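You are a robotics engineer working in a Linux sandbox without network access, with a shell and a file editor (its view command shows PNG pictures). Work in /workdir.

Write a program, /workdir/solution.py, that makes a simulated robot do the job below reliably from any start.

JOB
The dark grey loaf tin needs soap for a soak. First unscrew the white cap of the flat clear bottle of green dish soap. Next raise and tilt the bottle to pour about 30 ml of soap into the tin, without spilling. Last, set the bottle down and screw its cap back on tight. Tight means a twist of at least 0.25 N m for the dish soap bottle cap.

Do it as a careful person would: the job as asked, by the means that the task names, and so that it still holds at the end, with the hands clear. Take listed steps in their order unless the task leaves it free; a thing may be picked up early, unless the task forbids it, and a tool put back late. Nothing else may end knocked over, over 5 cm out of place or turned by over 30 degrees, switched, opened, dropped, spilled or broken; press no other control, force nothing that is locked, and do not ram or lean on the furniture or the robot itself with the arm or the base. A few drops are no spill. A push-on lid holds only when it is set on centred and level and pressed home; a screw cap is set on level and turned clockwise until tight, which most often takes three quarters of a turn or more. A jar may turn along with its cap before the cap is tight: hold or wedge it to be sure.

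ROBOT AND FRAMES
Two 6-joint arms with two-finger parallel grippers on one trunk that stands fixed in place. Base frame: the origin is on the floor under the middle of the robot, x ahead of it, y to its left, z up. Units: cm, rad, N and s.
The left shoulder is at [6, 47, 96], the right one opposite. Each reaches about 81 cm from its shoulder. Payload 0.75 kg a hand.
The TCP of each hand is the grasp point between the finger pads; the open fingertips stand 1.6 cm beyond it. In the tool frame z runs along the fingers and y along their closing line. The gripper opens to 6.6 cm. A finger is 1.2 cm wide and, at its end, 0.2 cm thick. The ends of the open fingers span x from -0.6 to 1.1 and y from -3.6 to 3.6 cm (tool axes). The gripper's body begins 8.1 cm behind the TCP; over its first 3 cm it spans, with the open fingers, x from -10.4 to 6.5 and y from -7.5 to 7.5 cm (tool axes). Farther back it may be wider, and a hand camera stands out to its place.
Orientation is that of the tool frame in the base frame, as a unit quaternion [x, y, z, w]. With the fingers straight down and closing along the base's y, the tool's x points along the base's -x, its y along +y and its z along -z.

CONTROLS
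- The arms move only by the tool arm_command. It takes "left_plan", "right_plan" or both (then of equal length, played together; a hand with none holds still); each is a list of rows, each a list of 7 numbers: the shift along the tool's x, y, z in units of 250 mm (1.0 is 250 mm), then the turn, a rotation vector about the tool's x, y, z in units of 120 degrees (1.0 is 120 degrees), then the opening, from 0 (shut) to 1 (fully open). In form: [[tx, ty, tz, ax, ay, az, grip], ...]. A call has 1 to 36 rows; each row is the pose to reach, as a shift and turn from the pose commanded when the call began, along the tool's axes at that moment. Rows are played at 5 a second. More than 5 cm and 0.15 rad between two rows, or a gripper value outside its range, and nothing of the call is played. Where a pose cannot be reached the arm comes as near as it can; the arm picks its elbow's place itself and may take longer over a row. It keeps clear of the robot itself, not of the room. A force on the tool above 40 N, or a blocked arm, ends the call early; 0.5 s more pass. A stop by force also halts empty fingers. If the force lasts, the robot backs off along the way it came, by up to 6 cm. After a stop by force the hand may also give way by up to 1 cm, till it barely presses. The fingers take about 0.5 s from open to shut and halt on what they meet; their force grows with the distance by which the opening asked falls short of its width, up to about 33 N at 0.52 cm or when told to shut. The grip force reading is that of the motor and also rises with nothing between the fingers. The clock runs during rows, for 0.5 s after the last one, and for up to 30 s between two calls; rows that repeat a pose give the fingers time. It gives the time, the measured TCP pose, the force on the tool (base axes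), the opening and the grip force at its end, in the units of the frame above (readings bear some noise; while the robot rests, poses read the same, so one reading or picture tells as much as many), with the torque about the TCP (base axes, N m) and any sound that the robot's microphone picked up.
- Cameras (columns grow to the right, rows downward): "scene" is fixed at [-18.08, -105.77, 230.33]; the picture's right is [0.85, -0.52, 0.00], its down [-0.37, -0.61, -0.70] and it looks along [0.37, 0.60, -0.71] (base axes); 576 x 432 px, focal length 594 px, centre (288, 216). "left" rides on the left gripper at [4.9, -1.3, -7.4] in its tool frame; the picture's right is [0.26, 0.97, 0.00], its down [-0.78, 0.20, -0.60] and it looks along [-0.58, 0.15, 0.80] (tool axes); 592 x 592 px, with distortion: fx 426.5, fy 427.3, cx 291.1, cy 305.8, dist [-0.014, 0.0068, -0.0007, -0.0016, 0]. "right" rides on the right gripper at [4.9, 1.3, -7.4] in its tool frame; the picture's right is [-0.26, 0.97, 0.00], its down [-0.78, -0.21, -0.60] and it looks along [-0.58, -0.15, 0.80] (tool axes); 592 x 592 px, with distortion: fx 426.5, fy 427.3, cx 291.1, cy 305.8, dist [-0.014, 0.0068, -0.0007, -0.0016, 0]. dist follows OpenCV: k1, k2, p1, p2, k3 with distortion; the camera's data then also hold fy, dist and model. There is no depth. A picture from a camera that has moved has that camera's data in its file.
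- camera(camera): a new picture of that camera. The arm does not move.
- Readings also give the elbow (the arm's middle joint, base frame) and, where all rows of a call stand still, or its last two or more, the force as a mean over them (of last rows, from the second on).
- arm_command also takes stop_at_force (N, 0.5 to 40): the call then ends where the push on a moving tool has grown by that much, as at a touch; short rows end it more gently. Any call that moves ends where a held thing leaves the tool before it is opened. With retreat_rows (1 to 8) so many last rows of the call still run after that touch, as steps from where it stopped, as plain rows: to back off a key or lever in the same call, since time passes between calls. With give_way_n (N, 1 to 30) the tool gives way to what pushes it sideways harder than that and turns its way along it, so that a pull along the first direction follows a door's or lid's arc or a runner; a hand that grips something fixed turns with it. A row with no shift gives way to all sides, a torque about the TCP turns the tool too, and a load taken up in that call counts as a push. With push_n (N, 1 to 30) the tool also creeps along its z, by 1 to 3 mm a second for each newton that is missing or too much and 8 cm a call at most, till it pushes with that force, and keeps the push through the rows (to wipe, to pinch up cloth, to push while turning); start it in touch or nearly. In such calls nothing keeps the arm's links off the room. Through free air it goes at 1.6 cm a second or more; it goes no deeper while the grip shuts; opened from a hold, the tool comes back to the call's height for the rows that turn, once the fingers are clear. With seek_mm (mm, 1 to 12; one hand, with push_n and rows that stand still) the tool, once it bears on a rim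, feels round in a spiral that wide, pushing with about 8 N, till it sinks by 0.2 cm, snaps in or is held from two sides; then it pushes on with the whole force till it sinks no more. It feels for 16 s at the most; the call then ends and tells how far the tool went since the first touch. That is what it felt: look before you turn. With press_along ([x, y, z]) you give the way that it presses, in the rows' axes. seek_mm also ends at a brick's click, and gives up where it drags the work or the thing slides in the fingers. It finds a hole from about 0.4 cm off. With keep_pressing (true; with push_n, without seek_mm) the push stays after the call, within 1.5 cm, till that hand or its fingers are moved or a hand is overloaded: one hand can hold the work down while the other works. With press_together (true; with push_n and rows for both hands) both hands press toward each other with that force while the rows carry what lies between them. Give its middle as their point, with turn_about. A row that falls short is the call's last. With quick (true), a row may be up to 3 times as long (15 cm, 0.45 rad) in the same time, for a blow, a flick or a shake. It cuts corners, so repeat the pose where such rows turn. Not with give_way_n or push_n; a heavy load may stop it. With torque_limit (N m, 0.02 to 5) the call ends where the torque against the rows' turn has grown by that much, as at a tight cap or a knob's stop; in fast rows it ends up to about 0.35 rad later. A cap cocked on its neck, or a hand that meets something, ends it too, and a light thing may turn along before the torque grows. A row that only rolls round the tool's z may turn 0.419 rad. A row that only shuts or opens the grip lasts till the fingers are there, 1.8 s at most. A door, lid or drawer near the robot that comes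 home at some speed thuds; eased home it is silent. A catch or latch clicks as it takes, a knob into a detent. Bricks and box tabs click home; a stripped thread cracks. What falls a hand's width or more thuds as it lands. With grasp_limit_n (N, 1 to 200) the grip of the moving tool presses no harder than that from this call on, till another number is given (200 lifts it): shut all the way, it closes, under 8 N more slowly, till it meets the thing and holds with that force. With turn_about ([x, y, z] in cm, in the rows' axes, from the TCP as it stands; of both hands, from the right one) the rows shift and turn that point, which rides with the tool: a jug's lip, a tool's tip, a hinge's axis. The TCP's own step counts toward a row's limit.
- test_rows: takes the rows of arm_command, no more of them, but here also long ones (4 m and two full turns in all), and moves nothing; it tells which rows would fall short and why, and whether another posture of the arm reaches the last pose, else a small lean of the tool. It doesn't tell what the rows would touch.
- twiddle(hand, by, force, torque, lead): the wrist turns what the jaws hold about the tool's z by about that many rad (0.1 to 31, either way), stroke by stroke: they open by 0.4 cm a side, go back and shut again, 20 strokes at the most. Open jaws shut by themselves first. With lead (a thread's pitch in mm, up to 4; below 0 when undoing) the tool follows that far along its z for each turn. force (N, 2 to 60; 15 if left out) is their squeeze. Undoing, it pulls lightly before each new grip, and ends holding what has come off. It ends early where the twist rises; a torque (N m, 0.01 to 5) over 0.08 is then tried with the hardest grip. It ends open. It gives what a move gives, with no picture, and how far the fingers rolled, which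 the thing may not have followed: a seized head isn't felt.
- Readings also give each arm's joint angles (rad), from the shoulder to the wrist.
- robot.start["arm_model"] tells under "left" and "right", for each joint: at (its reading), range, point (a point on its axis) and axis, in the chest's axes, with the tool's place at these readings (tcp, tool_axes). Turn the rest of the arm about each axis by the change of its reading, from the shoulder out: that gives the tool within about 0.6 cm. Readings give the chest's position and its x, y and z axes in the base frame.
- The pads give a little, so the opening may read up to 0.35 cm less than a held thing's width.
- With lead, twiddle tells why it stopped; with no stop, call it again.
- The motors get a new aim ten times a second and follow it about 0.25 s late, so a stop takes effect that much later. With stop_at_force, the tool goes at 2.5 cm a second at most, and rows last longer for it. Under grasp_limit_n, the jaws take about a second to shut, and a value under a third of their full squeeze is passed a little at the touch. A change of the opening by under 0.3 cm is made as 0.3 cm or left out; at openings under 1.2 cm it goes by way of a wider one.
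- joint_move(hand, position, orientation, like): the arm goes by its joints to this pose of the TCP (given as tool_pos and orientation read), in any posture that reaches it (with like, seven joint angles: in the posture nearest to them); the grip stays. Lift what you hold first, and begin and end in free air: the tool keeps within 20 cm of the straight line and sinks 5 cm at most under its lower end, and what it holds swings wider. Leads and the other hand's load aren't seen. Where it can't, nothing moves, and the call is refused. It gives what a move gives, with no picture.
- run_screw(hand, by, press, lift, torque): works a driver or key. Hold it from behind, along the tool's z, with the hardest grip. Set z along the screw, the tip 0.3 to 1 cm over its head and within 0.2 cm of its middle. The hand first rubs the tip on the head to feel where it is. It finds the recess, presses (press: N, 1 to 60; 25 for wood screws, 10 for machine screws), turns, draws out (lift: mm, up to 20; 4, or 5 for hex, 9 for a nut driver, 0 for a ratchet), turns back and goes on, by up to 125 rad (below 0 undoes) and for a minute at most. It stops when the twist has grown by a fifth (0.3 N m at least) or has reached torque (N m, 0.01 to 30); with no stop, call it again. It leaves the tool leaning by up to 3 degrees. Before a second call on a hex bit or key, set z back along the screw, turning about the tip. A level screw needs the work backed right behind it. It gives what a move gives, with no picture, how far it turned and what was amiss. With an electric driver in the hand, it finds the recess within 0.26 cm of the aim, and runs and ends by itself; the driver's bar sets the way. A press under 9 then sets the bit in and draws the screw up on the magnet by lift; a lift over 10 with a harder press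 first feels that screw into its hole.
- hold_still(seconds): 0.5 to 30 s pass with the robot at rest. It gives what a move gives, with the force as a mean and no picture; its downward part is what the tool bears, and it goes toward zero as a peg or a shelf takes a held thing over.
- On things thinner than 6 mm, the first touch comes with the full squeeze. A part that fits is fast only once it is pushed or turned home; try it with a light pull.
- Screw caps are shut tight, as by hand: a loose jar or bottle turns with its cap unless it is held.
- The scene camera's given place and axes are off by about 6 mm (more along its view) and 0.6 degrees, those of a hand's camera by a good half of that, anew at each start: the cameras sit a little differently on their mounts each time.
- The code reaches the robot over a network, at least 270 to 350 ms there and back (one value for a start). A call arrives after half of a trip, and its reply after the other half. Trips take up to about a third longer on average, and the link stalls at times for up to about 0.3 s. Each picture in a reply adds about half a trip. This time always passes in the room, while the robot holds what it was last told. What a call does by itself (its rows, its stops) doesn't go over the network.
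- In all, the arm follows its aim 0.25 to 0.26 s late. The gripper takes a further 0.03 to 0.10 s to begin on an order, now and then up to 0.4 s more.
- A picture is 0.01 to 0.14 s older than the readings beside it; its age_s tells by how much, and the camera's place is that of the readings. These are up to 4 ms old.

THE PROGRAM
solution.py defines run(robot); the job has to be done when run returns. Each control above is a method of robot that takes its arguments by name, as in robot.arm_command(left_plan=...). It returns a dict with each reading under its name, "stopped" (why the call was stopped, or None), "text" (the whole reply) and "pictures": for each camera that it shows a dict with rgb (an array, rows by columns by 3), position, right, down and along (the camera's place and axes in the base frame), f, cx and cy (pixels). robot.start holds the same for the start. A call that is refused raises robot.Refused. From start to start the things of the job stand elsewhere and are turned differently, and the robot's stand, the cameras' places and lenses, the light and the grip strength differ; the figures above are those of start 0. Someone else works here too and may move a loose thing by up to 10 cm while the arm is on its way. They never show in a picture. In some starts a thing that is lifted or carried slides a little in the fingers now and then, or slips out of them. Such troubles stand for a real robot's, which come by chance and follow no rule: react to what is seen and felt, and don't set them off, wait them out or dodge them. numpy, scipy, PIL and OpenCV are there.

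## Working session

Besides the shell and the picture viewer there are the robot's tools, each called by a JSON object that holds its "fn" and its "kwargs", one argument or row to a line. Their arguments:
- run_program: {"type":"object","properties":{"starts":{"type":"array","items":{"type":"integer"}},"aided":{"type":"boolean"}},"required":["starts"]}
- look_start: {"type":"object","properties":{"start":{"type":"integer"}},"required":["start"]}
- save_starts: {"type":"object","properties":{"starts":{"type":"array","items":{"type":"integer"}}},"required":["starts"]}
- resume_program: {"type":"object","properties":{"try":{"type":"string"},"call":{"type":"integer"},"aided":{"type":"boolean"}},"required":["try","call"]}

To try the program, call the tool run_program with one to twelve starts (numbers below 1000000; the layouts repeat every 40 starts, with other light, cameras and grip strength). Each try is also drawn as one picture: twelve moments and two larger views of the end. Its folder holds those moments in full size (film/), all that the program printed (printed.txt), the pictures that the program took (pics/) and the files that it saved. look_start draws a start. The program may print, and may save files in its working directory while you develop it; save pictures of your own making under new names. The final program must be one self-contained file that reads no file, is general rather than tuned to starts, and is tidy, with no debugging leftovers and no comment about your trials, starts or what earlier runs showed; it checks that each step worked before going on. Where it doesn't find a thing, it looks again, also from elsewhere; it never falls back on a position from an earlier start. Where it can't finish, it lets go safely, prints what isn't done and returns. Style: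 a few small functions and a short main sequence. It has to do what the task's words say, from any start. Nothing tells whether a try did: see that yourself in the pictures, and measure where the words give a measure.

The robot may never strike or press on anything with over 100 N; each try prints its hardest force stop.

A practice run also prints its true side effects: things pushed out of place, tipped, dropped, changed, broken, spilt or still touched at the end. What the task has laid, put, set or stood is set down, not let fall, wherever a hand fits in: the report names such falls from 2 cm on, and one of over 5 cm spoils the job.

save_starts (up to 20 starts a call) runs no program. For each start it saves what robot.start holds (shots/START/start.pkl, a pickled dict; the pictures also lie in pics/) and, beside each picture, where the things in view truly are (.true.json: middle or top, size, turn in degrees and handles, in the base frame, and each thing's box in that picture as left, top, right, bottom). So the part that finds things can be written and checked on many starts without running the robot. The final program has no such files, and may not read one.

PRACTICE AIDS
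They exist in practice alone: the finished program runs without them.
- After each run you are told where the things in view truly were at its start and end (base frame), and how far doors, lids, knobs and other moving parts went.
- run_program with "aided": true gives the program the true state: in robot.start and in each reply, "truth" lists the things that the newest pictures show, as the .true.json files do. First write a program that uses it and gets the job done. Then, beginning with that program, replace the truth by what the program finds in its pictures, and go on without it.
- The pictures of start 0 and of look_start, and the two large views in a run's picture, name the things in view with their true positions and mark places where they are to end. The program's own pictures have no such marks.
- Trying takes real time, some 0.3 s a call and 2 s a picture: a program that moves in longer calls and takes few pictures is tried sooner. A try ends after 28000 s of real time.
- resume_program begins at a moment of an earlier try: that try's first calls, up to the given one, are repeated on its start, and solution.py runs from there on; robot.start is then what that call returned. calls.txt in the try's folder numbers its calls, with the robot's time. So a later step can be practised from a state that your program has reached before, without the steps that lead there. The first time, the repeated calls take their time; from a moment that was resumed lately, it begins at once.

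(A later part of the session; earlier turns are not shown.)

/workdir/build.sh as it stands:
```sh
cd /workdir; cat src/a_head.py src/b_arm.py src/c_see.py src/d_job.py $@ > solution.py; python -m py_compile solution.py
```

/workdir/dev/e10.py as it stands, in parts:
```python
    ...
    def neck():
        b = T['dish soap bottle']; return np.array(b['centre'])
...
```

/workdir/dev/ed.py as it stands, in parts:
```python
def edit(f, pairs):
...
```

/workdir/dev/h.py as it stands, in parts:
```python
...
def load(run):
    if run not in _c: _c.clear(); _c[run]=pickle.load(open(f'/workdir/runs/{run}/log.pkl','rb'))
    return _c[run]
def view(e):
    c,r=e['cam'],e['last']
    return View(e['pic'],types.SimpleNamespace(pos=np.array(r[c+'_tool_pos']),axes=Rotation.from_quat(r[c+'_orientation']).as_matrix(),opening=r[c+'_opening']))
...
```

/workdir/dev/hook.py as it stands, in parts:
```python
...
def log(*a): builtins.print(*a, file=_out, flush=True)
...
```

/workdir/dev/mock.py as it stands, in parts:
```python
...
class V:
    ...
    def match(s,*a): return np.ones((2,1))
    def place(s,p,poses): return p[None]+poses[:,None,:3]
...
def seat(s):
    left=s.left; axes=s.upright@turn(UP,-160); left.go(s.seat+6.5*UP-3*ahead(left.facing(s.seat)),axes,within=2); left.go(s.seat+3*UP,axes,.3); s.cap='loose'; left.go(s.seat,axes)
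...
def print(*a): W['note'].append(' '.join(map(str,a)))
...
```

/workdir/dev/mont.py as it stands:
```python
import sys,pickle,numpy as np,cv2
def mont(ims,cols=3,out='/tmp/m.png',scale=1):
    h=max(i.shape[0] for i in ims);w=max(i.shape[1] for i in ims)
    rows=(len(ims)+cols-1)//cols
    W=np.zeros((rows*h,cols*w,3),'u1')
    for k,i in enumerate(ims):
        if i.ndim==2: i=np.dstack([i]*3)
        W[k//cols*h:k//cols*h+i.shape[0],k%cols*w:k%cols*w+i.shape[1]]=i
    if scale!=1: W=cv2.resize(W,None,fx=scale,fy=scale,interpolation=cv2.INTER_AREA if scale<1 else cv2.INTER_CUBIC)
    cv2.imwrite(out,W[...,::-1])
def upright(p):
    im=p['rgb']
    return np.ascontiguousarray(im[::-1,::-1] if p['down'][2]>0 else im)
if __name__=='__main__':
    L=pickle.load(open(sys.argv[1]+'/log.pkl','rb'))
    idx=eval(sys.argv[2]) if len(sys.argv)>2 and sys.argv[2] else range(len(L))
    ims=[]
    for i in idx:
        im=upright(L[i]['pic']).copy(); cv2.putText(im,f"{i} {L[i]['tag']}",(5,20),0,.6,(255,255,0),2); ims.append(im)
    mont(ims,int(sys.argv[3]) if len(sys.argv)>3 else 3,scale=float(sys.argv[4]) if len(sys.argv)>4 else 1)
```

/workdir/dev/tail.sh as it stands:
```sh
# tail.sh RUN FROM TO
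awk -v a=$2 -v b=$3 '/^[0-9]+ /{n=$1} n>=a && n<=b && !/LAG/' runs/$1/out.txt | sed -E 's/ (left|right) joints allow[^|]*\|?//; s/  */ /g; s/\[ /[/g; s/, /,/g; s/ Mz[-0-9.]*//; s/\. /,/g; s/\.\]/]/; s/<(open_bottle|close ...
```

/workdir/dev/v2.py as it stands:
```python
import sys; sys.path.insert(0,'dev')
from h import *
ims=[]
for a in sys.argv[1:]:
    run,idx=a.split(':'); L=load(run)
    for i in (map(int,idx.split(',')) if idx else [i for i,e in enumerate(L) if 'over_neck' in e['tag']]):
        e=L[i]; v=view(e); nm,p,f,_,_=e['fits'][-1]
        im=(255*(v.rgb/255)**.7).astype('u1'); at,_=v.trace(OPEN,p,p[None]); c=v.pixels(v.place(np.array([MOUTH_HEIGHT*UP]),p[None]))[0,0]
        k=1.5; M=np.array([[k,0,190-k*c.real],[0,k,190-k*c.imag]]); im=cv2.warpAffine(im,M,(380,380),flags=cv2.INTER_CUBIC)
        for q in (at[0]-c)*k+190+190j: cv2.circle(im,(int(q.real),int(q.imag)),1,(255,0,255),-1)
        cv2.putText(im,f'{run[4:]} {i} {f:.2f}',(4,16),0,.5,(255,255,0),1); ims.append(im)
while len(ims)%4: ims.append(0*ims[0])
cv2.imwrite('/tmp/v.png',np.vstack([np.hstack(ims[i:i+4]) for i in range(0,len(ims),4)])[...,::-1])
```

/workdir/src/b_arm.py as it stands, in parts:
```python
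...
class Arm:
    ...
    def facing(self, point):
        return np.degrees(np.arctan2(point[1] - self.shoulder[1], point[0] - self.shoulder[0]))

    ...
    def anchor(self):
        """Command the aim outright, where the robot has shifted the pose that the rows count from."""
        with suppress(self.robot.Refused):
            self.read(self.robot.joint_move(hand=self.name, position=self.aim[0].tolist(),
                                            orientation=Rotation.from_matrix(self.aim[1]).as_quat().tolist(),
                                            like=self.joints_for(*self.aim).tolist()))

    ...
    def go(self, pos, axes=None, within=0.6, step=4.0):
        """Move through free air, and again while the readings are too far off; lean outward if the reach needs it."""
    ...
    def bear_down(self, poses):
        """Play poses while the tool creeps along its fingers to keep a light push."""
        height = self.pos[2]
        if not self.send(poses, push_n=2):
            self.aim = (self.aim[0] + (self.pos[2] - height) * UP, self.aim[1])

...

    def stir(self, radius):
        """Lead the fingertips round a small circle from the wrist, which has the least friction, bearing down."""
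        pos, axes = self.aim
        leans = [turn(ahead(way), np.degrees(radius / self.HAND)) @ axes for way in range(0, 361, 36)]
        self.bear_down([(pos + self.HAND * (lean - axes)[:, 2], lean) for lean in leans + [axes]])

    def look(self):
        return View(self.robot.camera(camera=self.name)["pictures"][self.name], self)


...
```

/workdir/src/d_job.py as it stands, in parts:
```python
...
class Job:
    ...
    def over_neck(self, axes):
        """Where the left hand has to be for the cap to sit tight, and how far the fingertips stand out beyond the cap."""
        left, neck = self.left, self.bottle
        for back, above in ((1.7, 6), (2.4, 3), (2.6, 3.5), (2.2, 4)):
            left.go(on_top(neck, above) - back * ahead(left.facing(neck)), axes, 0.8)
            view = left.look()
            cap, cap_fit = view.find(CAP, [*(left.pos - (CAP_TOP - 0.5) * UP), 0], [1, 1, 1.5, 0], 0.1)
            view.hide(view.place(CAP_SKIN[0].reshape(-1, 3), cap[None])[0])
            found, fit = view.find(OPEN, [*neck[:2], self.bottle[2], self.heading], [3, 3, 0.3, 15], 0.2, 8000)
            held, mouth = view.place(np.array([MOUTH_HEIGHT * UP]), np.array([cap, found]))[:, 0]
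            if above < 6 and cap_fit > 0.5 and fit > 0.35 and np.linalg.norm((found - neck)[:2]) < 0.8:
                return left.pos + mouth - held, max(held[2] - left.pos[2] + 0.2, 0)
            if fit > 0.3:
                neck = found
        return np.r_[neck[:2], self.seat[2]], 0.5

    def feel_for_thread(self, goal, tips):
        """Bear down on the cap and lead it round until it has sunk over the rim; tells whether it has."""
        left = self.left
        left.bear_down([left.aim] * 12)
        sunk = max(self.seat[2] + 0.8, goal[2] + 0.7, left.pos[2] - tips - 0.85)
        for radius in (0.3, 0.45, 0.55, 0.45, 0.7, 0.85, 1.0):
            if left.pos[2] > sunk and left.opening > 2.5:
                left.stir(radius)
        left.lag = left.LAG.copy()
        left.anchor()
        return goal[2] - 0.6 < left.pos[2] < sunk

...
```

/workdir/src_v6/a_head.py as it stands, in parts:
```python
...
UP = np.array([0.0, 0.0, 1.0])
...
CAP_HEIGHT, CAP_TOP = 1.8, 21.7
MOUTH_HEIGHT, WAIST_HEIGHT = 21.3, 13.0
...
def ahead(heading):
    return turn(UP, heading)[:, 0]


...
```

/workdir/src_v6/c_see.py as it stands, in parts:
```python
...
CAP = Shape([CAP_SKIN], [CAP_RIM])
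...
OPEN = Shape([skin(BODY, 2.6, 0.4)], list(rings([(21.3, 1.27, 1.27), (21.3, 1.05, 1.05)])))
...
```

```bash
cd /workdir && python - <<'E'
import pickle
L=pickle.load(open('/workdir/runs/027_start77/log.pkl','rb'))
print([t for t in L[-1]['r']['truth'] if 'soap' in t['name']])
p=None
for e in L:
    t=[x for x in e['r']['truth'] if x['name']=='loaf tin'][0]
    if p!=(t['centre'],t['yaw']): print(e['n'],e['tag'],t['centre'],t['yaw']); p=(t['centre'],t['yaw'])
E
sh dev/tail.sh 027_start77 1 45 | sed -E 's/ B\[.*//' | cut -c1-130 | head -56; python dev/v2.py 027_start56: 027_start49: 027_start55:
```

```text
[{'name': 'dish soap bottle', 'centre': [30.1, 11.3, 100.7], 'size': [7.9, 4.5, 21.4], 'yaw': -110.0, 'tilt': 0, 'foot_top_z': [90.0, 111.4]}, {'name': 'dish soap bottle cap', 'centre': [29.1, 12.7, 114.0], 'size': [3.0, 3.0, 1.8], 'yaw': -150.0, 'tilt': 1, 'foot_top_z': [113.1, 114.9]}]
3 overview<find_tin<pull_tin [52.0, 23.3, 93.5] 169.0
17 overview<find_tin<drag_tin<pull_tin [51.0, 22.5, 93.5] 174.0
29 overview<find_tin<drag_tin<pull_tin [43.1, 18.4, 93.5] 173.0
82 close_in<from_above<square_up<open_bottle [44.2, 19.0, 93.5] 172.0
1 7s l go<overview<find_tin<pull_tin [38.29 29.16 130.58] o6.61 F[-9,6,-16]
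2 10s l go<overview<find_tin<pull_tin [37.64 24.84 134.48] o6.61 F[-10,7,-20]
3 PIC0 left overview<find_tin<pull_tin
 FIT TIN 0.85 [53.1 24.33 90.28 -10.75 4.19 0.5 ] err[1.1 1.03 0.28] yaw0
4 19s l go<drag_tin<pull_tin [44.2 30.42 117.96] o6.61 F[-10,5,-9]
5 21s l go<drag_tin<pull_tin [44.49 31.43 116.53] o6.61 F[2,-1,8]
6 24s l go<drag_tin<pull_tin [46.54 31.73 102.65] o6.61 F[18,-8,6]
7 26s l go<drag_tin<pull_tin [47.34 31.64 96.54] o6.61 F[3,-0,7]
8 28s l fingers<drag_tin<pull_tin [47.29 31.5 96.43] o1.06 F[-5,1,4]
9 29s l go<glide<drag_tin<pull_tin [46.14 29.66 97.23] o0.87 F[17,-4,7]
10 30s l go<glide<drag_tin<pull_tin [45.64 28.99 96.89] o0.95 F[8,2,13]
11 31s l rest<withdraw<drag_tin<pull_tin [45.63 28.98 96.86] o0.92 F[2,0,2]
12 33s l fingers<withdraw<drag_tin<pull_tin [45.51 29.02 96.84] o6.58 F[-1,1,1]
13 35s l go<withdraw<drag_tin<pull_tin [44.04 28.67 102.72] o6.58 F[-0,1,-9]
14 37s l go<drag_tin<pull_tin [42.54 28.04 114.9 ] o6.58 F[-16,10,-15]
15 45s l go<overview<find_tin<drag_tin<pull_tin [38.33 24.97 132.61] o6.58 F[5,-3,1]
16 47s l go<overview<find_tin<drag_tin<pull_tin [37.28 24.92 134.79] o6.58 F[6,-7,9]
17 PIC1 left overview<find_tin<drag_tin<pull_tin
 FIT TIN 0.86 [51.95 23.73 90.24 -5.97 3.91 0.33] err[0.95 1.23 0.24] yaw0
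 NOTE drag_tin dragged=[-1.15 -0.59 0,] 
18 56s l go<drag_tin<pull_tin [42.31 29.69 118.03] o6.58 F[-2,-0,2]
19 59s l go<drag_tin<pull_tin [42.44 30.62 116.16] o6.58 F[-2,0,2]
20 61s l go<drag_tin<pull_tin [44.71 30.61 102.49] o6.58 F[2,-2,7]
21 63s l go<drag_tin<pull_tin [45.78 30.77 96.49] o6.58 F[3,-2,6]
22 65s l fingers<drag_tin<pull_tin [45.72 30.85 96.23] o0.0 F[4,-3,6]
23 66s l rest<withdraw<drag_tin<pull_tin [45.72 30.99 96.19] o0.0 F[-0,0,1]
24 68s l fingers<withdraw<drag_tin<pull_tin [45.82 31.1 96.19] o6.58 F[-0,-1,-1]
25 70s l go<withdraw<drag_tin<pull_tin [44.88 31.43 102.59] o6.58 F[0,-0,-10]
26 72s l go<drag_tin<pull_tin [43,31.28 115.28] o6.58 F[0,1,-10]
27 80s l go<overview<find_tin<drag_tin<pull_tin [39.07 25.35 131.77] o6.58 F[2,-0,-6]
28 83s l go<overview<find_tin<drag_tin<pull_tin [37.55 24.79 134.8 ] o6.58 F[1,1,-9]
29 PIC2 left overview<find_tin<drag_tin<pull_tin
 FIT TIN 0.83 [44.13 19.97 89.71 -5.95 3.29 0.35] err[1.03 1.57 -0.29] yaw1
 NOTE drag_tin dragged=[-1.98 -1.87 0,] 
30 92s r go<overview<find_bottle [38.11 -23.53 136.07] o6.61 F[-10,-7,-19]
31 93s r go<overview<find_bottle [38.13 -23.43 136.22] o6.61 F[-5,-3,-6]
32 PIC3 right overview<find_bottle
 FIT BOTTLE 0.66 [55.44 -1.19 91.53 285.98 0.54 -6.29] err[-2.46 0.31 1.53] yaw2
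33 102s r go<close_in<from_front<find_bottle [47.26 -9.89 118.97] o6.61 F[2,1,8]
34 PIC4 right close_in<from_front<find_bottle
 FIT BOTTLE 0.65 [56.02 -1.9 91.71 285.75 0.22 -6.44] err[-1.88 -0.4 1.71] yaw2
35 108s r go<close_in<from_front<find_bottle [51.82 -5.52 115.6 ] o6.61 F[-12,-13,-3]
36 PIC5 right close_in<from_front<find_bottle
 FIT BOTTLE 0.70 [56.29 -2.35 91.84 284.62 0.56 -7.25] err[-1.61 -0.85 1.84] yaw1
37 119s r go<fetch [52.39 -6.15 115.2 ] o6.61 F[0,-1,5]
38 120s r go<fetch [52.4 -6.15 115.16] o6.61 F[0,-1,4]
39 122s r go<fetch [52.98 -5.37 112.66] o6.61 F[1,0,7]
40 124s r go<fetch [56.21 -2.28 112.54] o6.61 F[-16,-15,-3]
41 125s r fingers<fetch [56.24 -2.16 112.55] o2.94 F[-12,-8,1]
42 126s r rest<fetch [56.25 -2.15 112.56] o2.94 F[-4,-3,-1]
43 128s l go<overview<find_tin<choose_spot<fetch [37.63 24.72 134.14] o6.58 F[-0,-3,6]
44 PIC6 left overview<find_tin<choose_spot<fetch
 FIT TIN 0.84 [43.85 19.35 89.84 -6.16 4.15 0.06] err[0.75 0.95 -0.16] yaw1
 NOTE choose_spot spot=[29,10,90] 
45 130s r go<fetch [56.41 -2.05 113.13] o2.94 F[-1,-1,-12]
```

View /tmp/v.png

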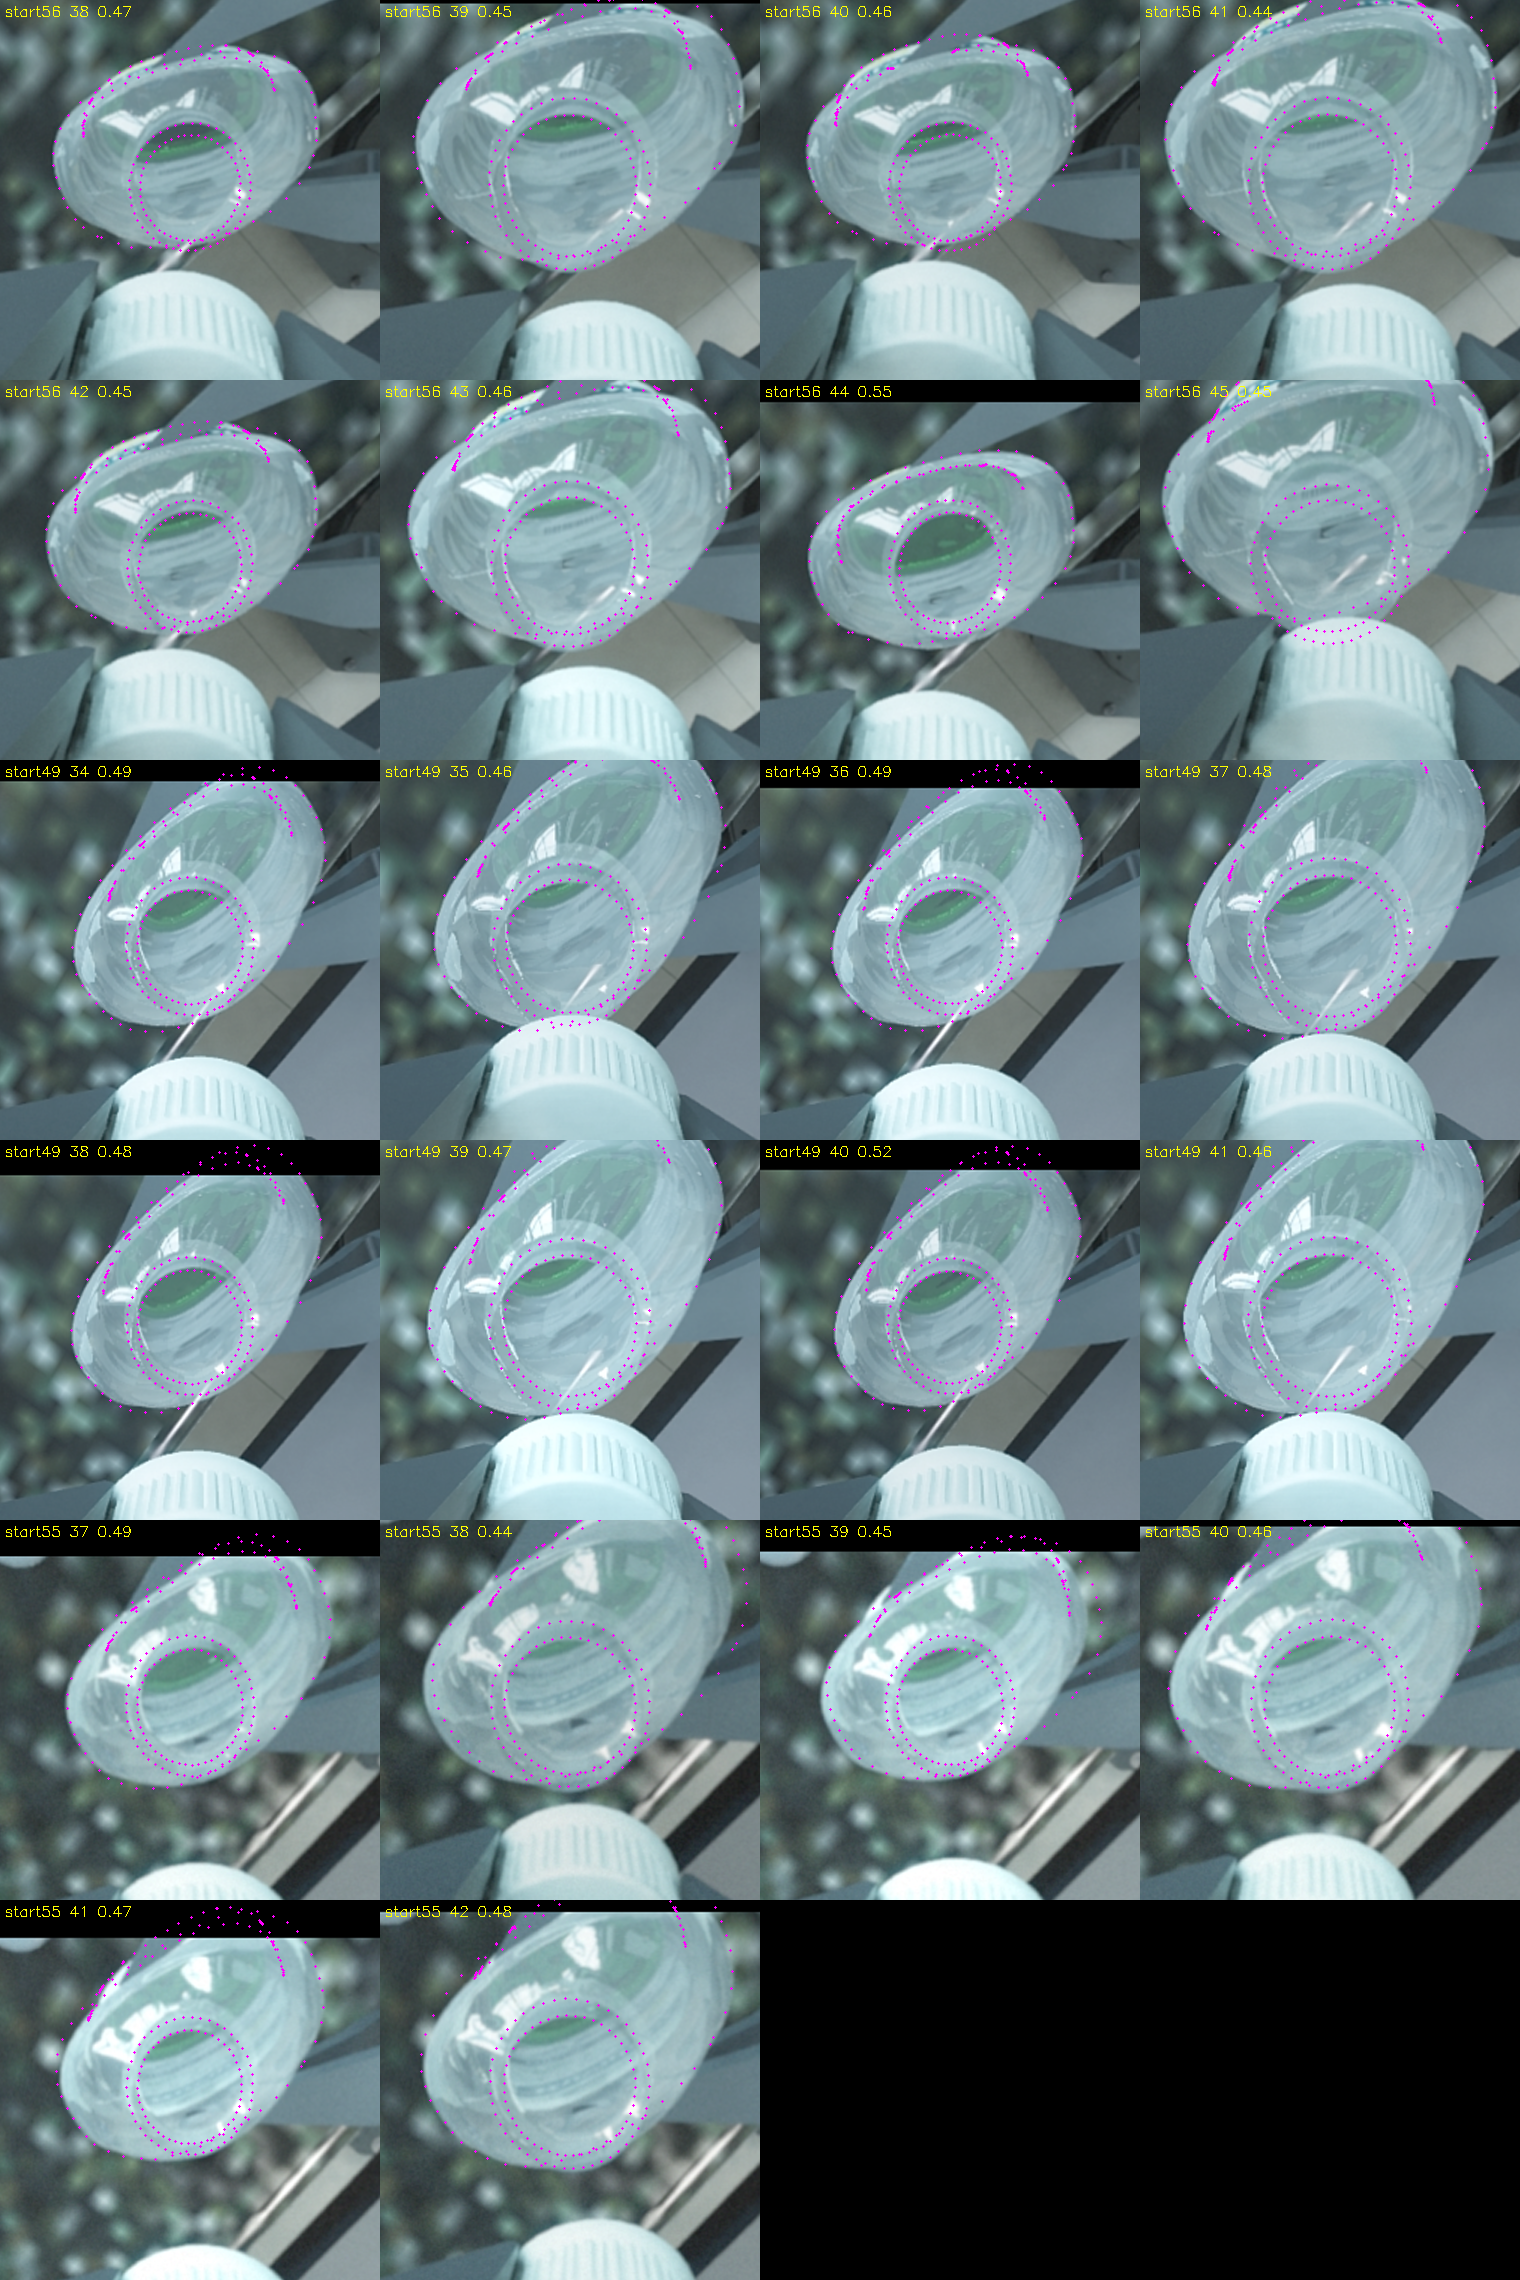

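```bash
cd /workdir && cat > dev/seat2.py <<'E'
import sys,re,glob,numpy as np
np.set_printoptions(precision=1,suppress=True,floatmode='fixed',sign='+')
num=lambda s:np.array([float(x) for x in re.findall(r'-?\d+\.?\d*',s)])
for d in sorted(sum((glob.glob(f'/workdir/runs/{r}') for r in sys.argv[1:]),[])):
    look=None
    for l in open(d+'/out.txt'):
        if 'NOTE over_neck' in l: v=num(l.replace('float64','')); goal=v[3:6]
        if 'FIT CAP' in l: cl=num(l)[5:7]
        if 'FIT OPEN' in l: ol=num(l)[5:7]
        m=re.match(r'(\d+) (\d+)s (l) (\S+) \[(.*?)\] o(\S+) q\[(.*?)\].*B\[(.*?)\] y(\S+) t(\d+) C\[(.*?)\] y\S+ t(\d+)',l)
        if not m: continue
        n,t,h,tag,p,op,q,B,by,bt,C,ct=m.groups(); p,B,C=num(p),num(B),num(C)
        if 'over_neck' in tag: look=(p,B,C,bt,ct); tr=[]
        if look and tag.startswith('bear_down'):
            o=(p-[6,47,0])[:2]; o/=np.linalg.norm(o); F=np.array([o,[-o[1],o[0]]]); f=lambda v:F@v[:2]
            if 'stir' not in tag:
                print('\n'+d.split('start')[-1],n,'vis',f(goal-look[0]-(look[1]-look[2])),'t',look[3],'pos',f(p-goal),'play',f(C-look[2]-(p-look[0])),'C-B',f(C-B),'ct',ct,end=' | '); C0,B0=C,B
            else: print(str(f(C-B)).replace(' ','')[1:-1]+('*' if C[2]<111.7 else ''),end=' ')
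E
python dev/seat2.py "027_*"
```

```text
43 186 vis [-0.1 +0.1] t 0 pos [+0.2 +0.1] play [+0.1 -0.0] C-B [+0.2 +0.1] ct 0 | +0.2+0.1 -0.1+0.1* 
46 196 vis [-0.2 +0.1] t 1 pos [-0.0 +0.3] play [-0.1 -0.1] C-B [-0.2 +0.2] ct 1 | -0.3+0.3 -0.4-0.1 -0.4+0.0* 
47 192 vis [-0.6 -0.3] t 1 pos [+0.1 +0.0] play [+0.1 -0.0] C-B [-0.4 -0.3] ct 3 | -0.5-0.5 -0.5-0.3 -0.7-0.1 -0.6-0.2 -0.6-0.2 -0.6-0.3* 
47 207 vis [-0.5 -0.4] t 2 pos [-0.1 -0.0] play [+0.0 +0.0] C-B [-0.6 -0.4] ct 5 | -0.9-0.2 -0.9-0.2 -0.9-0.2 -0.9-0.2 -1.0-0.2 -0.9-0.2 -1.1-0.2 
47 223 vis [-0.4 -0.4] t 2 pos [-0.1 -0.1] play [-0.1 -0.0] C-B [-0.6 -0.5] ct 5 | -0.7-0.5 -0.7-0.3 -0.6-0.4* -0.5-0.3* 
49 186 vis [-0.1 -0.6] t 1 pos [+0.0 +0.1] play [+0.0 +0.1] C-B [-0.1 -0.4] ct 2 | -0.4-0.5 -0.4-0.3 -0.4-0.3 -0.3-0.2 -0.5-0.3 -0.3-0.1 -0.6-0.6 
49 202 vis [-0.2 -0.5] t 1 pos [+0.1 -0.1] play [-0.1 +0.0] C-B [-0.2 -0.5] ct 1 | -0.2-0.5 -0.4-0.5 -0.7-0.7 -0.4-0.5 -0.5-0.3 -0.6-0.6 -0.8-0.7 
49 218 vis [-0.1 -0.7] t 1 pos [-0.0 -0.1] play [-0.0 +0.1] C-B [-0.1 -0.7] ct 1 | -0.5-0.6 -0.5-0.4 -0.7-0.4 -0.6-0.3 -0.9-0.5 -0.5-0.3 -0.5-0.3 
49 236 vis [-0.3 -0.6] t 2 pos [+0.3 -0.0] play [+0.0 -0.1] C-B [+0.0 -0.6] ct 1 | -0.0-0.4 -0.2-0.5 -0.1-0.3 -0.2-0.4 -0.1-0.2 -0.2-0.4* 
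51 198 vis [-0.3 -0.1] t 1 pos [-0.0 +0.2] play [+0.0 -0.0] C-B [-0.2 -0.1] ct 2 | -0.4-0.1* 
52 183 vis [-0.3 -0.4] t 1 pos [+0.3 +0.3] play [-0.0 +0.0] C-B [-0.1 -0.1] ct 2 | +0.0+0.0 -0.2-0.1 -0.2-0.2* 
55 186 vis [-0.1 +0.2] t 1 pos [-0.0 +0.2] play [+0.0 -0.0] C-B [-0.1 +0.4] ct 1 | -0.2+0.4 -0.4+0.4 -0.3+0.1 -0.7+0.4 -0.6+0.3 -0.7+0.6 -0.7+0.2 
55 202 vis [-0.3 +0.0] t 1 pos [-0.0 +0.1] play [-0.0 -0.0] C-B [-0.4 +0.1] ct 1 | -0.4+0.1 -0.5+0.1 -0.5+0.1 -0.6+0.2 -0.6+0.2 -1.1+0.2 -0.8+0.2 
55 222 vis [-0.5 +0.2] t 1 pos [+0.2 +0.0] play [-0.0 -0.0] C-B [-0.4 +0.1] ct 0 | -0.2+0.1* 
56 219 vis [-0.5 -0.0] t 0 pos [-0.2 +0.2] play [-0.0 +0.0] C-B [-0.7 +0.2] ct 1 | -0.8+0.0 -0.8+0.1 -0.8+0.4 -1.2+0.3 -1.0+0.3 -1.2+0.1 -1.2+0.1 
56 238 vis [-0.6 -0.2] t 1 pos [-0.1 -0.0] play [+0.0 -0.0] C-B [-0.7 -0.3] ct 6 | -1.0+0.1 -1.2+0.1 -1.0+0.1 -1.2+0.1 -1.3+0.3 -1.5+0.4 -1.3+0.2 
56 254 vis [-0.6 -0.2] t 1 pos [-0.1 +0.1] play [+0.0 +0.0] C-B [-0.7 -0.1] ct 6 | -0.9+0.1 -1.0+0.1 -1.0+0.2 -1.0+0.2 -0.9+0.1 -1.1+0.2 -1.5+0.2 
56 272 vis [-0.7 -0.3] t 1 pos [-0.0 +0.0] play [+0.1 +0.0] C-B [-0.7 -0.3] ct 6 | -0.8+0.1 -0.8+0.1 -1.0+0.1 -1.0+0.1 -1.0+0.1 -0.8-0.1 -0.7-0.2 
57 185 vis [-0.2 -0.2] t 0 pos [+0.1 +0.1] play [+0.1 +0.0] C-B [-0.1 -0.1] ct 2 | 
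70 194 vis [-0.3 -0.0] t 2 pos [+0.2 +0.2] play [+0.1 +0.1] C-B [-0.0 +0.3] ct 1 | -0.2+0.4 -0.2+0.4 -0.2+0.4 -0.3+0.3 -0.3+0.4 -0.2+0.1* 
77 204 vis [-0.1 +0.2] t 0 pos [+0.0 +0.0] play [+0.0 -0.0] C-B [-0.0 +0.1] ct 2 | -0.1+0.1* 
79 201 vis [-0.6 -0.1] t 3 pos [+0.4 +0.2] play [+0.1 -0.1] C-B [-0.1 +0.1] ct 2 | -0.1+0.0 -0.2-0.1 -0.4-0.1* 
```

```bash
cd /workdir && python - <<'E'
import sys; sys.path.insert(0,'dev')
from ed import edit
edit('src/b_arm.py',[
(('''    def stir(self''','''    def look(self'''),'''    def stir(self, middle, radius):
        """Bear down and spiral the fingertips out from middle and back, from the wrist, which has the least friction."""
        (pos, axes), drift = self.aim, (self.pos - middle) * [1, 1, 0]
        shifts = [radius * np.sin(np.pi * s) ** 0.7 * ahead(1080 * s) - drift for s in np.arange(1, 30) / 30] + [-drift]
        leans = Rotation.from_rotvec(np.cross(shifts, UP) / self.HAND).as_matrix() @ axes
        self.bear_down([(pos + self.HAND * (lean - axes)[:, 2], lean) for lean in leans])

'''),
])
edit('src/d_job.py',[
('''        for radius in (0.3, 0.45, 0.55, 0.45, 0.7, 0.85, 1.0):''','''        for radius in (0.45, 0.6, 0.8, 1.0, 1.2):'''),
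('left.stir(radius)','left.stir(goal, radius)'),
('return left.pos + mouth - held, max','return left.pos + mouth - held + 0.2 * ahead(left.facing(neck)), max'),
])
E
cat > dev/e15.py <<'E'
def run(robot):
    J = Job(robot); left, right = J.left, J.right; left.grip = right.grip = 0
    left.aim = (left.pos + 0.5 * UP, left.axes); left.anchor()
    J.heading = right.facing(right.pos); J.seat = np.array(SEAT); J.bottle = np.r_[left.pos[:2] + 1.7 * ahead(left.facing(left.pos))[:2], J.seat[2] + .75 - CAP_TOP, J.heading, 0, 0]
    axes = left.axes; out = ahead(left.facing(left.pos)); side = np.cross(UP, out)
    for k, (a, b) in enumerate(OFFS):
        if k % 3 == 0: goal0, tips = J.over_neck(axes)
        else: log('   NOTE over_neck', J.seat, goal0, tips)
        goal = goal0 + a * out + b * side
        left.go(goal + 3.5 * UP, axes, 0.3)
        left.go(goal + 2.5 * UP, axes, 0.12, step=1)
        n = robot.n; ok = J.feel_for_thread(goal, tips)
        print(f"{a},{b}: {ok} n{robot.n - n - 2} z{robot.T['dish soap bottle cap']['centre'][2] - 110.8:.1f} ct{robot.T['dish soap bottle cap']['tilt']}")
        left.go(goal + 4 * UP, axes, 1, step=1)
OFFS = [(0, 0), (0, 0), (0, 0), (0, 0), (.3, 0), (0, .3), (0, -.3), (-.3, 0), (0, 0)]
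E
for s in 56 49 55 47; do grep -m1 -B1 "PIC.*over_neck" runs/027_start$s/out.txt | head -1 | cut -c1-70; grep -m1 "NOTE over_neck" runs/027_start$s/out.txt | cut -c1-60; done
cat >> dev/e15.py <<'E'
_run1 = run
def run(robot):
    global SEAT
    p = np.array(robot.start['left_tool_pos']); SEAT = min(SEATS, key=lambda s: np.linalg.norm((np.array(s) - p)[:2])); _run1(robot)
E
python - <<'E'
import re
S=[]
for s in (56,49,55,47):
    l=[l for l in open(f'/workdir/runs/027_start{s}/out.txt') if 'NOTE over_neck' in l][0]
    S.append([float(x) for x in re.findall(r'-?\d+\.?\d*',l)[:3]])
open('/workdir/dev/e15.py','a').write(f'SEATS = {S}\n'); print(S)
E
cat build.sh; sh build.sh dev/e15.py dev/hook.py
```

```text
210 450s l go<over_neck<seat_cap<close_bottle [ 39.88  22.27 117.8 ] o
   NOTE over_neck seat=[ 41.18  21.21 110.98] (array([ 40.59
176 412s l go<over_neck<seat_cap<close_bottle [ 27.37  20.56 118.37] o
   NOTE over_neck seat=[ 28.61  19.25 111.81] (array([ 28.37
177 426s l go<over_neck<seat_cap<close_bottle [ 33.61  20.3  117.94] o
   NOTE over_neck seat=[ 34.97  19.16 111.44] (array([ 35.3 
183 412s l go<over_neck<seat_cap<close_bottle [ 30.53  22.35 118.09] o
   NOTE over_neck seat=[ 31.82  21.18 111.36] (array([ 31.82
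[[41.18, 21.21, 110.98], [28.61, 19.25, 111.81], [34.97, 19.16, 111.44], [31.82, 21.18, 111.36]]
cd /workdir; cat src/a_head.py src/b_arm.py src/c_see.py src/d_job.py $@ > solution.py; python -m py_compile solution.py
```

{"fn": "resume_program", "kwargs": {
  "try": "027_start56",
  "call": 210,
  "aided": true
}}

```text
start 56: the program ran to its end; ended at 706 s after 101 calls; force stops 0; side effects: dish soap is still touched; dish soap/cap is still touched; picture: runs/028_start56/film.png
truly, at the start (base frame, cm): dish soap bottle middle [69.1, -11.8, 100.7], turned -27.0 degrees; loaf tin middle [62.3, 14.7, 93.5], turned 73.0 degrees; dish brush middle [42.0, 80.0, 92.0], turned -90.0 degrees
truly, at the end (base frame, cm): dish soap bottle middle [40.6, 19.8, 100.7], turned 62.0 degrees; loaf tin middle [62.3, 14.7, 93.5], turned 73.0 degrees; dish soap bottle cap middle [40.6, 20.0, 113.7], turned 19.0 degrees; top drawer middle [57.5, 18.4, 77.4], slid to 0.0 (shut 0.0, open 42.0); porridge bowl middle [70.5, 43.5, 93.4], turned -90.0 degrees; used mug middle [81.0, 6.5, 94.7], turned -140.0 degrees; second drawer middle [57.4, 18.4, 60.9], slid to 0.0 (shut 0.0, open 42.0)
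truly, parts that move: tap spout turns from 0 (shut) to -70 (open) degrees: 0 at the start, 0 to 0 on the way, 0 at the end; tap lever turns from 0 (shut) to 26 (open) degrees: 0 at the start, 0 to 0 on the way, 0 at the end; tap temperature collar turns from 0 (shut) to 88 (open) degrees: -0 at the start, -0 to -0 on the way, -0 at the end; top drawer slides from 0 (shut) to 420 (open) mm: 0 at the start, 0 to 0 on the way, 0 at the end; spray bottle trigger turns from 0 (shut) to 20 (open) degrees: -0 at the start, -0 to -0 on the way, -0 at the end; second drawer slides from 0 (shut) to 420 (open) mm: 0 at the start, 0 to 0 on the way, 0 at the end
0,0: True n1 z0.3 ct1
0,0: True n0 z0.3 ct1
0,0: True n3 z0.3 ct2
0,0: False n1 z0.7 ct2
0.3,0: False n3 z1.2 ct1
0,0.3: True n4 z0.3 ct3
0,-0.3: False n2 z1.0 ct2
-0.3,0: False n2 z0.8 ct2
0,0: False n2 z0.7 ct2
```

{"fn": "resume_program", "kwargs": {
  "try": "027_start49",
  "call": 176,
  "aided": true
}}

```text
start 49: the program ran to its end; ended at 681 s after 94 calls; force stops 0; side effects: dish soap is still touched; dish soap/cap is still touched; picture: runs/029_start49/film.png
truly, at the start (base frame, cm): dish soap bottle middle [51.4, -2.8, 100.7], turned 35.0 degrees; loaf tin middle [52.0, 27.0, 93.5], turned -90.0 degrees; porridge bowl middle [60.5, 48.5, 93.4], turned -90.0 degrees; dish brush middle [32.0, 85.0, 92.0], turned -90.0 degrees; used fork middle [60.0, 61.0, 91.1], turned -6.0 degrees
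truly, at the end (base frame, cm): dish soap bottle middle [29.1, 18.7, 100.8], turned 77.0 degrees; loaf tin middle [52.0, 27.0, 93.5], turned -90.0 degrees; dish soap bottle cap middle [28.9, 18.4, 114.4], turned 35.0 degrees; top drawer middle [47.5, 23.4, 77.4], slid to 0.0 (shut 0.0, open 42.0); porridge bowl middle [60.5, 48.5, 93.4], turned -90.0 degrees; used mug middle [71.0, 11.5, 94.7], turned -140.0 degrees
truly, parts that move: tap lever turns from 0 (shut) to 26 (open) degrees: 0 at the start, 0 to 0 on the way, 0 at the end; top drawer slides from 0 (shut) to 420 (open) mm: 0 at the start, 0 to 0 on the way, 0 at the end
0,0: True n1 z0.3 ct1
0,0: True n4 z0.3 ct2
0,0: True n1 z0.5 ct2
0,0: True n3 z0.4 ct2
0.3,0: True n3 z0.6 ct4
0,0.3: True n2 z0.8 ct2
0,-0.3: True n4 z0.4 ct3
-0.3,0: True n1 z0.4 ct3
0,0: True n2 z0.5 ct2
```

```bash
cd /workdir && sed -i "s/if 'over_neck' in tag: look=(p,B,C,bt,ct); tr=\[\]/if 'over_neck' in tag: look=(p,B,C,bt,ct)/; s/+('\*' if C\[2\]<111.7 else '')/+f'z{C[2]-110.8:.1f}t{bt}'/" dev/seat2.py && python dev/seat2.py "028_*" "029_*" | cut -c1-220; sh dev/tail.sh 029_start49 188 212 q | cut -c1-220
```

```text
56 12 vis [-0.3 -0.1] t 0 pos [-0.1 +0.3] play [-0.1 +0.1] C-B [-0.5 +0.4] ct 5 | -0.1-0.1z0.3t1 
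56 22 vis [-0.3 -0.1] t 0 pos [+0.4 -0.1] play [+0.1 +0.1] C-B [-0.0 -0.1] ct 1 | 
56 30 vis [-0.3 -0.1] t 0 pos [+0.1 -0.0] play [+0.0 +0.1] C-B [-0.4 +0.1] ct 5 | -0.5+0.0z1.4t0 -0.4+0.1z1.4t0 -0.2-0.0z0.3t2 
56 43 vis [-0.3 -0.1] t 1 pos [-0.1 -0.0] play [-0.0 -0.0] C-B [-0.4 -0.1] ct 4 | -0.3-0.1z0.3t2 
56 51 vis [-0.3 -0.1] t 1 pos [+0.2 -0.0] play [+0.0 +0.0] C-B [+0.1 -0.1] ct 1 | -0.0-0.1z1.5t1 +0.1-0.0z1.5t1 -0.2-0.1z0.3t1 
56 61 vis [-0.3 -0.1] t 1 pos [+0.1 +0.4] play [-0.0 +0.0] C-B [-0.3 +0.3] ct 1 | -0.3+0.0z1.4t1 -0.5+0.3z1.4t0 -0.4+0.2z1.4t1 -0.4-0.1z0.3t2 
56 76 vis [-0.4 -0.0] t 1 pos [-0.4 -0.2] play [+0.0 +0.0] C-B [-0.7 -0.2] ct 3 | -0.6-0.1z1.4t1 -0.3-0.1z0.3t2 
56 87 vis [-0.4 -0.0] t 1 pos [-0.3 -0.0] play [+0.1 +0.0] C-B [-0.5 +0.0] ct 2 | -0.8-0.1z1.4t1 -0.4-0.2z0.3t2 
56 97 vis [-0.4 -0.0] t 1 pos [-0.2 +0.0] play [+0.1 +0.1] C-B [-0.3 +0.0] ct 0 | -0.2-0.3z1.5t1 -0.4-0.2z0.3t2 
49 9 vis [+0.1 -0.6] t 1 pos [+0.4 +0.1] play [-0.0 -0.1] C-B [+0.4 -0.6] ct 1 | -0.0-0.2z0.3t1 
49 16 vis [+0.1 -0.6] t 1 pos [+0.2 -0.1] play [-0.0 -0.0] C-B [+0.2 -0.7] ct 2 | +0.1-0.6z1.5t1 -0.2-0.5z1.5t1 -0.0-0.9z1.5t1 -0.0-0.2z0.3t1 
49 25 vis [+0.1 -0.6] t 1 pos [+0.0 -0.1] play [-0.0 -0.0] C-B [+0.1 -0.7] ct 1 | -0.0-0.4z0.4t2 
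49 38 vis [+0.2 -0.8] t 2 pos [+0.1 -0.2] play [+0.0 +0.1] C-B [+0.3 -0.9] ct 1 | +0.1-0.6z1.5t1 +0.4-0.7z1.5t2 +0.0-0.3z0.4t2 
49 46 vis [+0.2 -0.8] t 2 pos [+0.3 -0.0] play [+0.1 +0.0] C-B [+0.4 -0.8] ct 2 | -0.1-0.9z1.5t2 +0.2-0.4z0.9t2 +0.2-0.8z0.4t4 
49 57 vis [+0.2 -0.8] t 2 pos [+0.1 +0.3] play [+0.0 +0.1] C-B [+0.2 -0.4] ct 4 | +0.1-0.4z1.6t4 -0.2-0.4z0.3t2 
49 71 vis [+0.1 -0.7] t 2 pos [+0.3 -0.3] play [+0.0 +0.0] C-B [+0.3 -0.9] ct 2 | -0.1-0.8z1.5t2 +0.1-1.0z1.5t2 +0.3-0.7z1.5t2 -0.1-0.6z0.4t3 
49 83 vis [+0.1 -0.7] t 2 pos [-0.2 -0.0] play [-0.0 +0.0] C-B [-0.1 -0.7] ct 4 | -0.2-0.6z0.4t3 
49 90 vis [+0.1 -0.7] t 2 pos [+0.0 -0.1] play [-0.0 +0.0] C-B [+0.1 -0.6] ct 3 | -0.3-0.5z1.5t2 -0.0-0.4z0.4t3 
```

```bash
cd /workdir && cat > /tmp/a.py <<'E'
import sys; sys.path.insert(0,'dev')
from h import *
def plumb(l): return Rotation.from_rotvec([*l,0],degrees=True).as_matrix()
R=[]
for d in sorted(glob.glob('runs/027_*')+glob.glob('runs/026_*')):
    L=load(d[5:]); un=[e for e in L if 'unscrew' in e['tag']]
    if not un: continue
    lean=np.mean([e['fits'][-1][1][4:] for e in un[-2:]],0)
    ov=[e for e in L if 'over_neck' in e['tag']]; e=ov[1 if '027' in d else 0]
    v=view(e); cap,neck=e['fits'][0][1],e['fits'][1][1]
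    held,mouth=v.place(np.array([MOUTH_HEIGHT*UP]),np.array([cap,neck]))[:,0]
    T={t['name']:t for t in e['r']['truth']}; B,C=(np.array(T[k]['centre']) for k in('dish soap bottle','dish soap bottle cap'))
    true=B+10.1*UP-C
    o=(v.pivot-[6,47,0])[:2]; o/=np.linalg.norm(o); F=np.array([[*o,0],[-o[1],o[0],0],[0,0,1]])
    a,b=F@(mouth-held-true),F@(plumb(lean).T@(mouth-held)-true); R.append(np.r_[a,b])
    print(d[5:],'lean',lean,'t',T['dish soap bottle']['tilt'],a,b,'necklean',neck[4:]-lean)
R=np.array(R); print(R.mean(0),R.std(0))
E
python /tmp/a.py
```

```text
026_start14 lean [1.2  0.01] t 1 [-0.33 -0.1  -0.29] [-0.28 -0.15 -0.25] necklean [ 1.58 -0.82]
026_start16 lean [2.53 5.79] t 1 [ 0.45  0.8  -0.71] [ 0.87  0.89 -0.27] necklean [-2.24 -9.21]
026_start18 lean [ 0.12 -0.66] t 0 [ 0.    0.11 -0.09] [-0.02  0.08 -0.1 ] necklean [3.05 0.33]
026_start22 lean [0.87 0.07] t 1 [-0.32 -0.12 -0.12] [-0.28 -0.16 -0.09] necklean [0.33 0.97]
026_start31 lean [-3.89  1.65] t 2 [ 0.36 -0.17 -0.25] [ 0.22  0.08 -0.33] necklean [4.13 0.53]
026_start35 lean [1.95 0.41] t 2 [-0.66 -0.39 -0.43] [-0.55 -0.46 -0.34] necklean [ 0.85 -1.62]
026_start39 lean [1.04 2.98] t 0 [-0.13  0.17 -0.53] [ 0.06  0.25 -0.34] necklean [1.54 0.54]
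026_start4 lean [-1.88 -1.5 ] t 2 [-0.17 -0.17 -0.2 ] [-0.34 -0.16 -0.34] necklean [2.39 1.49]
026_start8 lean [-0.39 -0.01] t 1 [-0.08  0.04 -0.3 ] [-0.1   0.06 -0.32] necklean [ 1.88 -0.6 ]
027_start43 lean [ 0.61 -0.51] t 0 [-0.09  0.1  -0.08] [-0.09  0.04 -0.07] necklean [2.43 1.51]
027_start46 lean [ 0.97 -0.95] t 1 [-0.17  0.07 -0.13] [-0.17 -0.02 -0.13] necklean [0.59 0.37]
027_start47 lean [-0.09  2.33] t 1 [-0.51 -0.28 -0.12] [-0.4  -0.16 -0.07] necklean [-0.21 -0.79]
027_start49 lean [-3.61  2.46] t 1 [-0.12 -0.58 -0.27] [-0.21 -0.29 -0.32] necklean [2.18 1.26]
027_start51 lean [-0.07  0.56] t 1 [-0.29 -0.13 -0.25] [-0.27 -0.1  -0.24] necklean [1.52 1.28]
027_start52 lean [0.14 1.78] t 1 [-0.33 -0.38 -0.04] [-0.25 -0.31 -0.  ] necklean [ 1.05 -0.76]
027_start55 lean [2.71 0.29] t 1 [-0.07  0.18 -0.27] [ 0.06  0.07 -0.19] necklean [-0.52  2.98]
027_start56 lean [2.05 5.21] t 0 [-0.55 -0.1  -0.5 ] [-0.16  0.01 -0.29] necklean [1.54 0.38]
027_start57 lean [-0.8  -1.68] t 0 [-0.19 -0.17 -0.24] [-0.32 -0.2  -0.31] necklean [1.94 2.81]
027_start70 lean [ 1.29 -0.91] t 2 [-0.34 -0.01 -0.13] [-0.31 -0.11 -0.11] necklean [2.03 0.79]
027_start77 lean [ 2.93 -2.05] t 0 [-0.13  0.19 -0.24] [-0.05 -0.01 -0.22] necklean [2.55 1.46]
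027_start79 lean [1.58 3.56] t 3 [-0.56 -0.08  0.06] [-0.36 -0.    0.25] necklean [-1.66 -4.61]
[-0.2  -0.05 -0.24 -0.14 -0.03 -0.19] [0.27 0.27 0.18 0.29 0.26 0.15]
```

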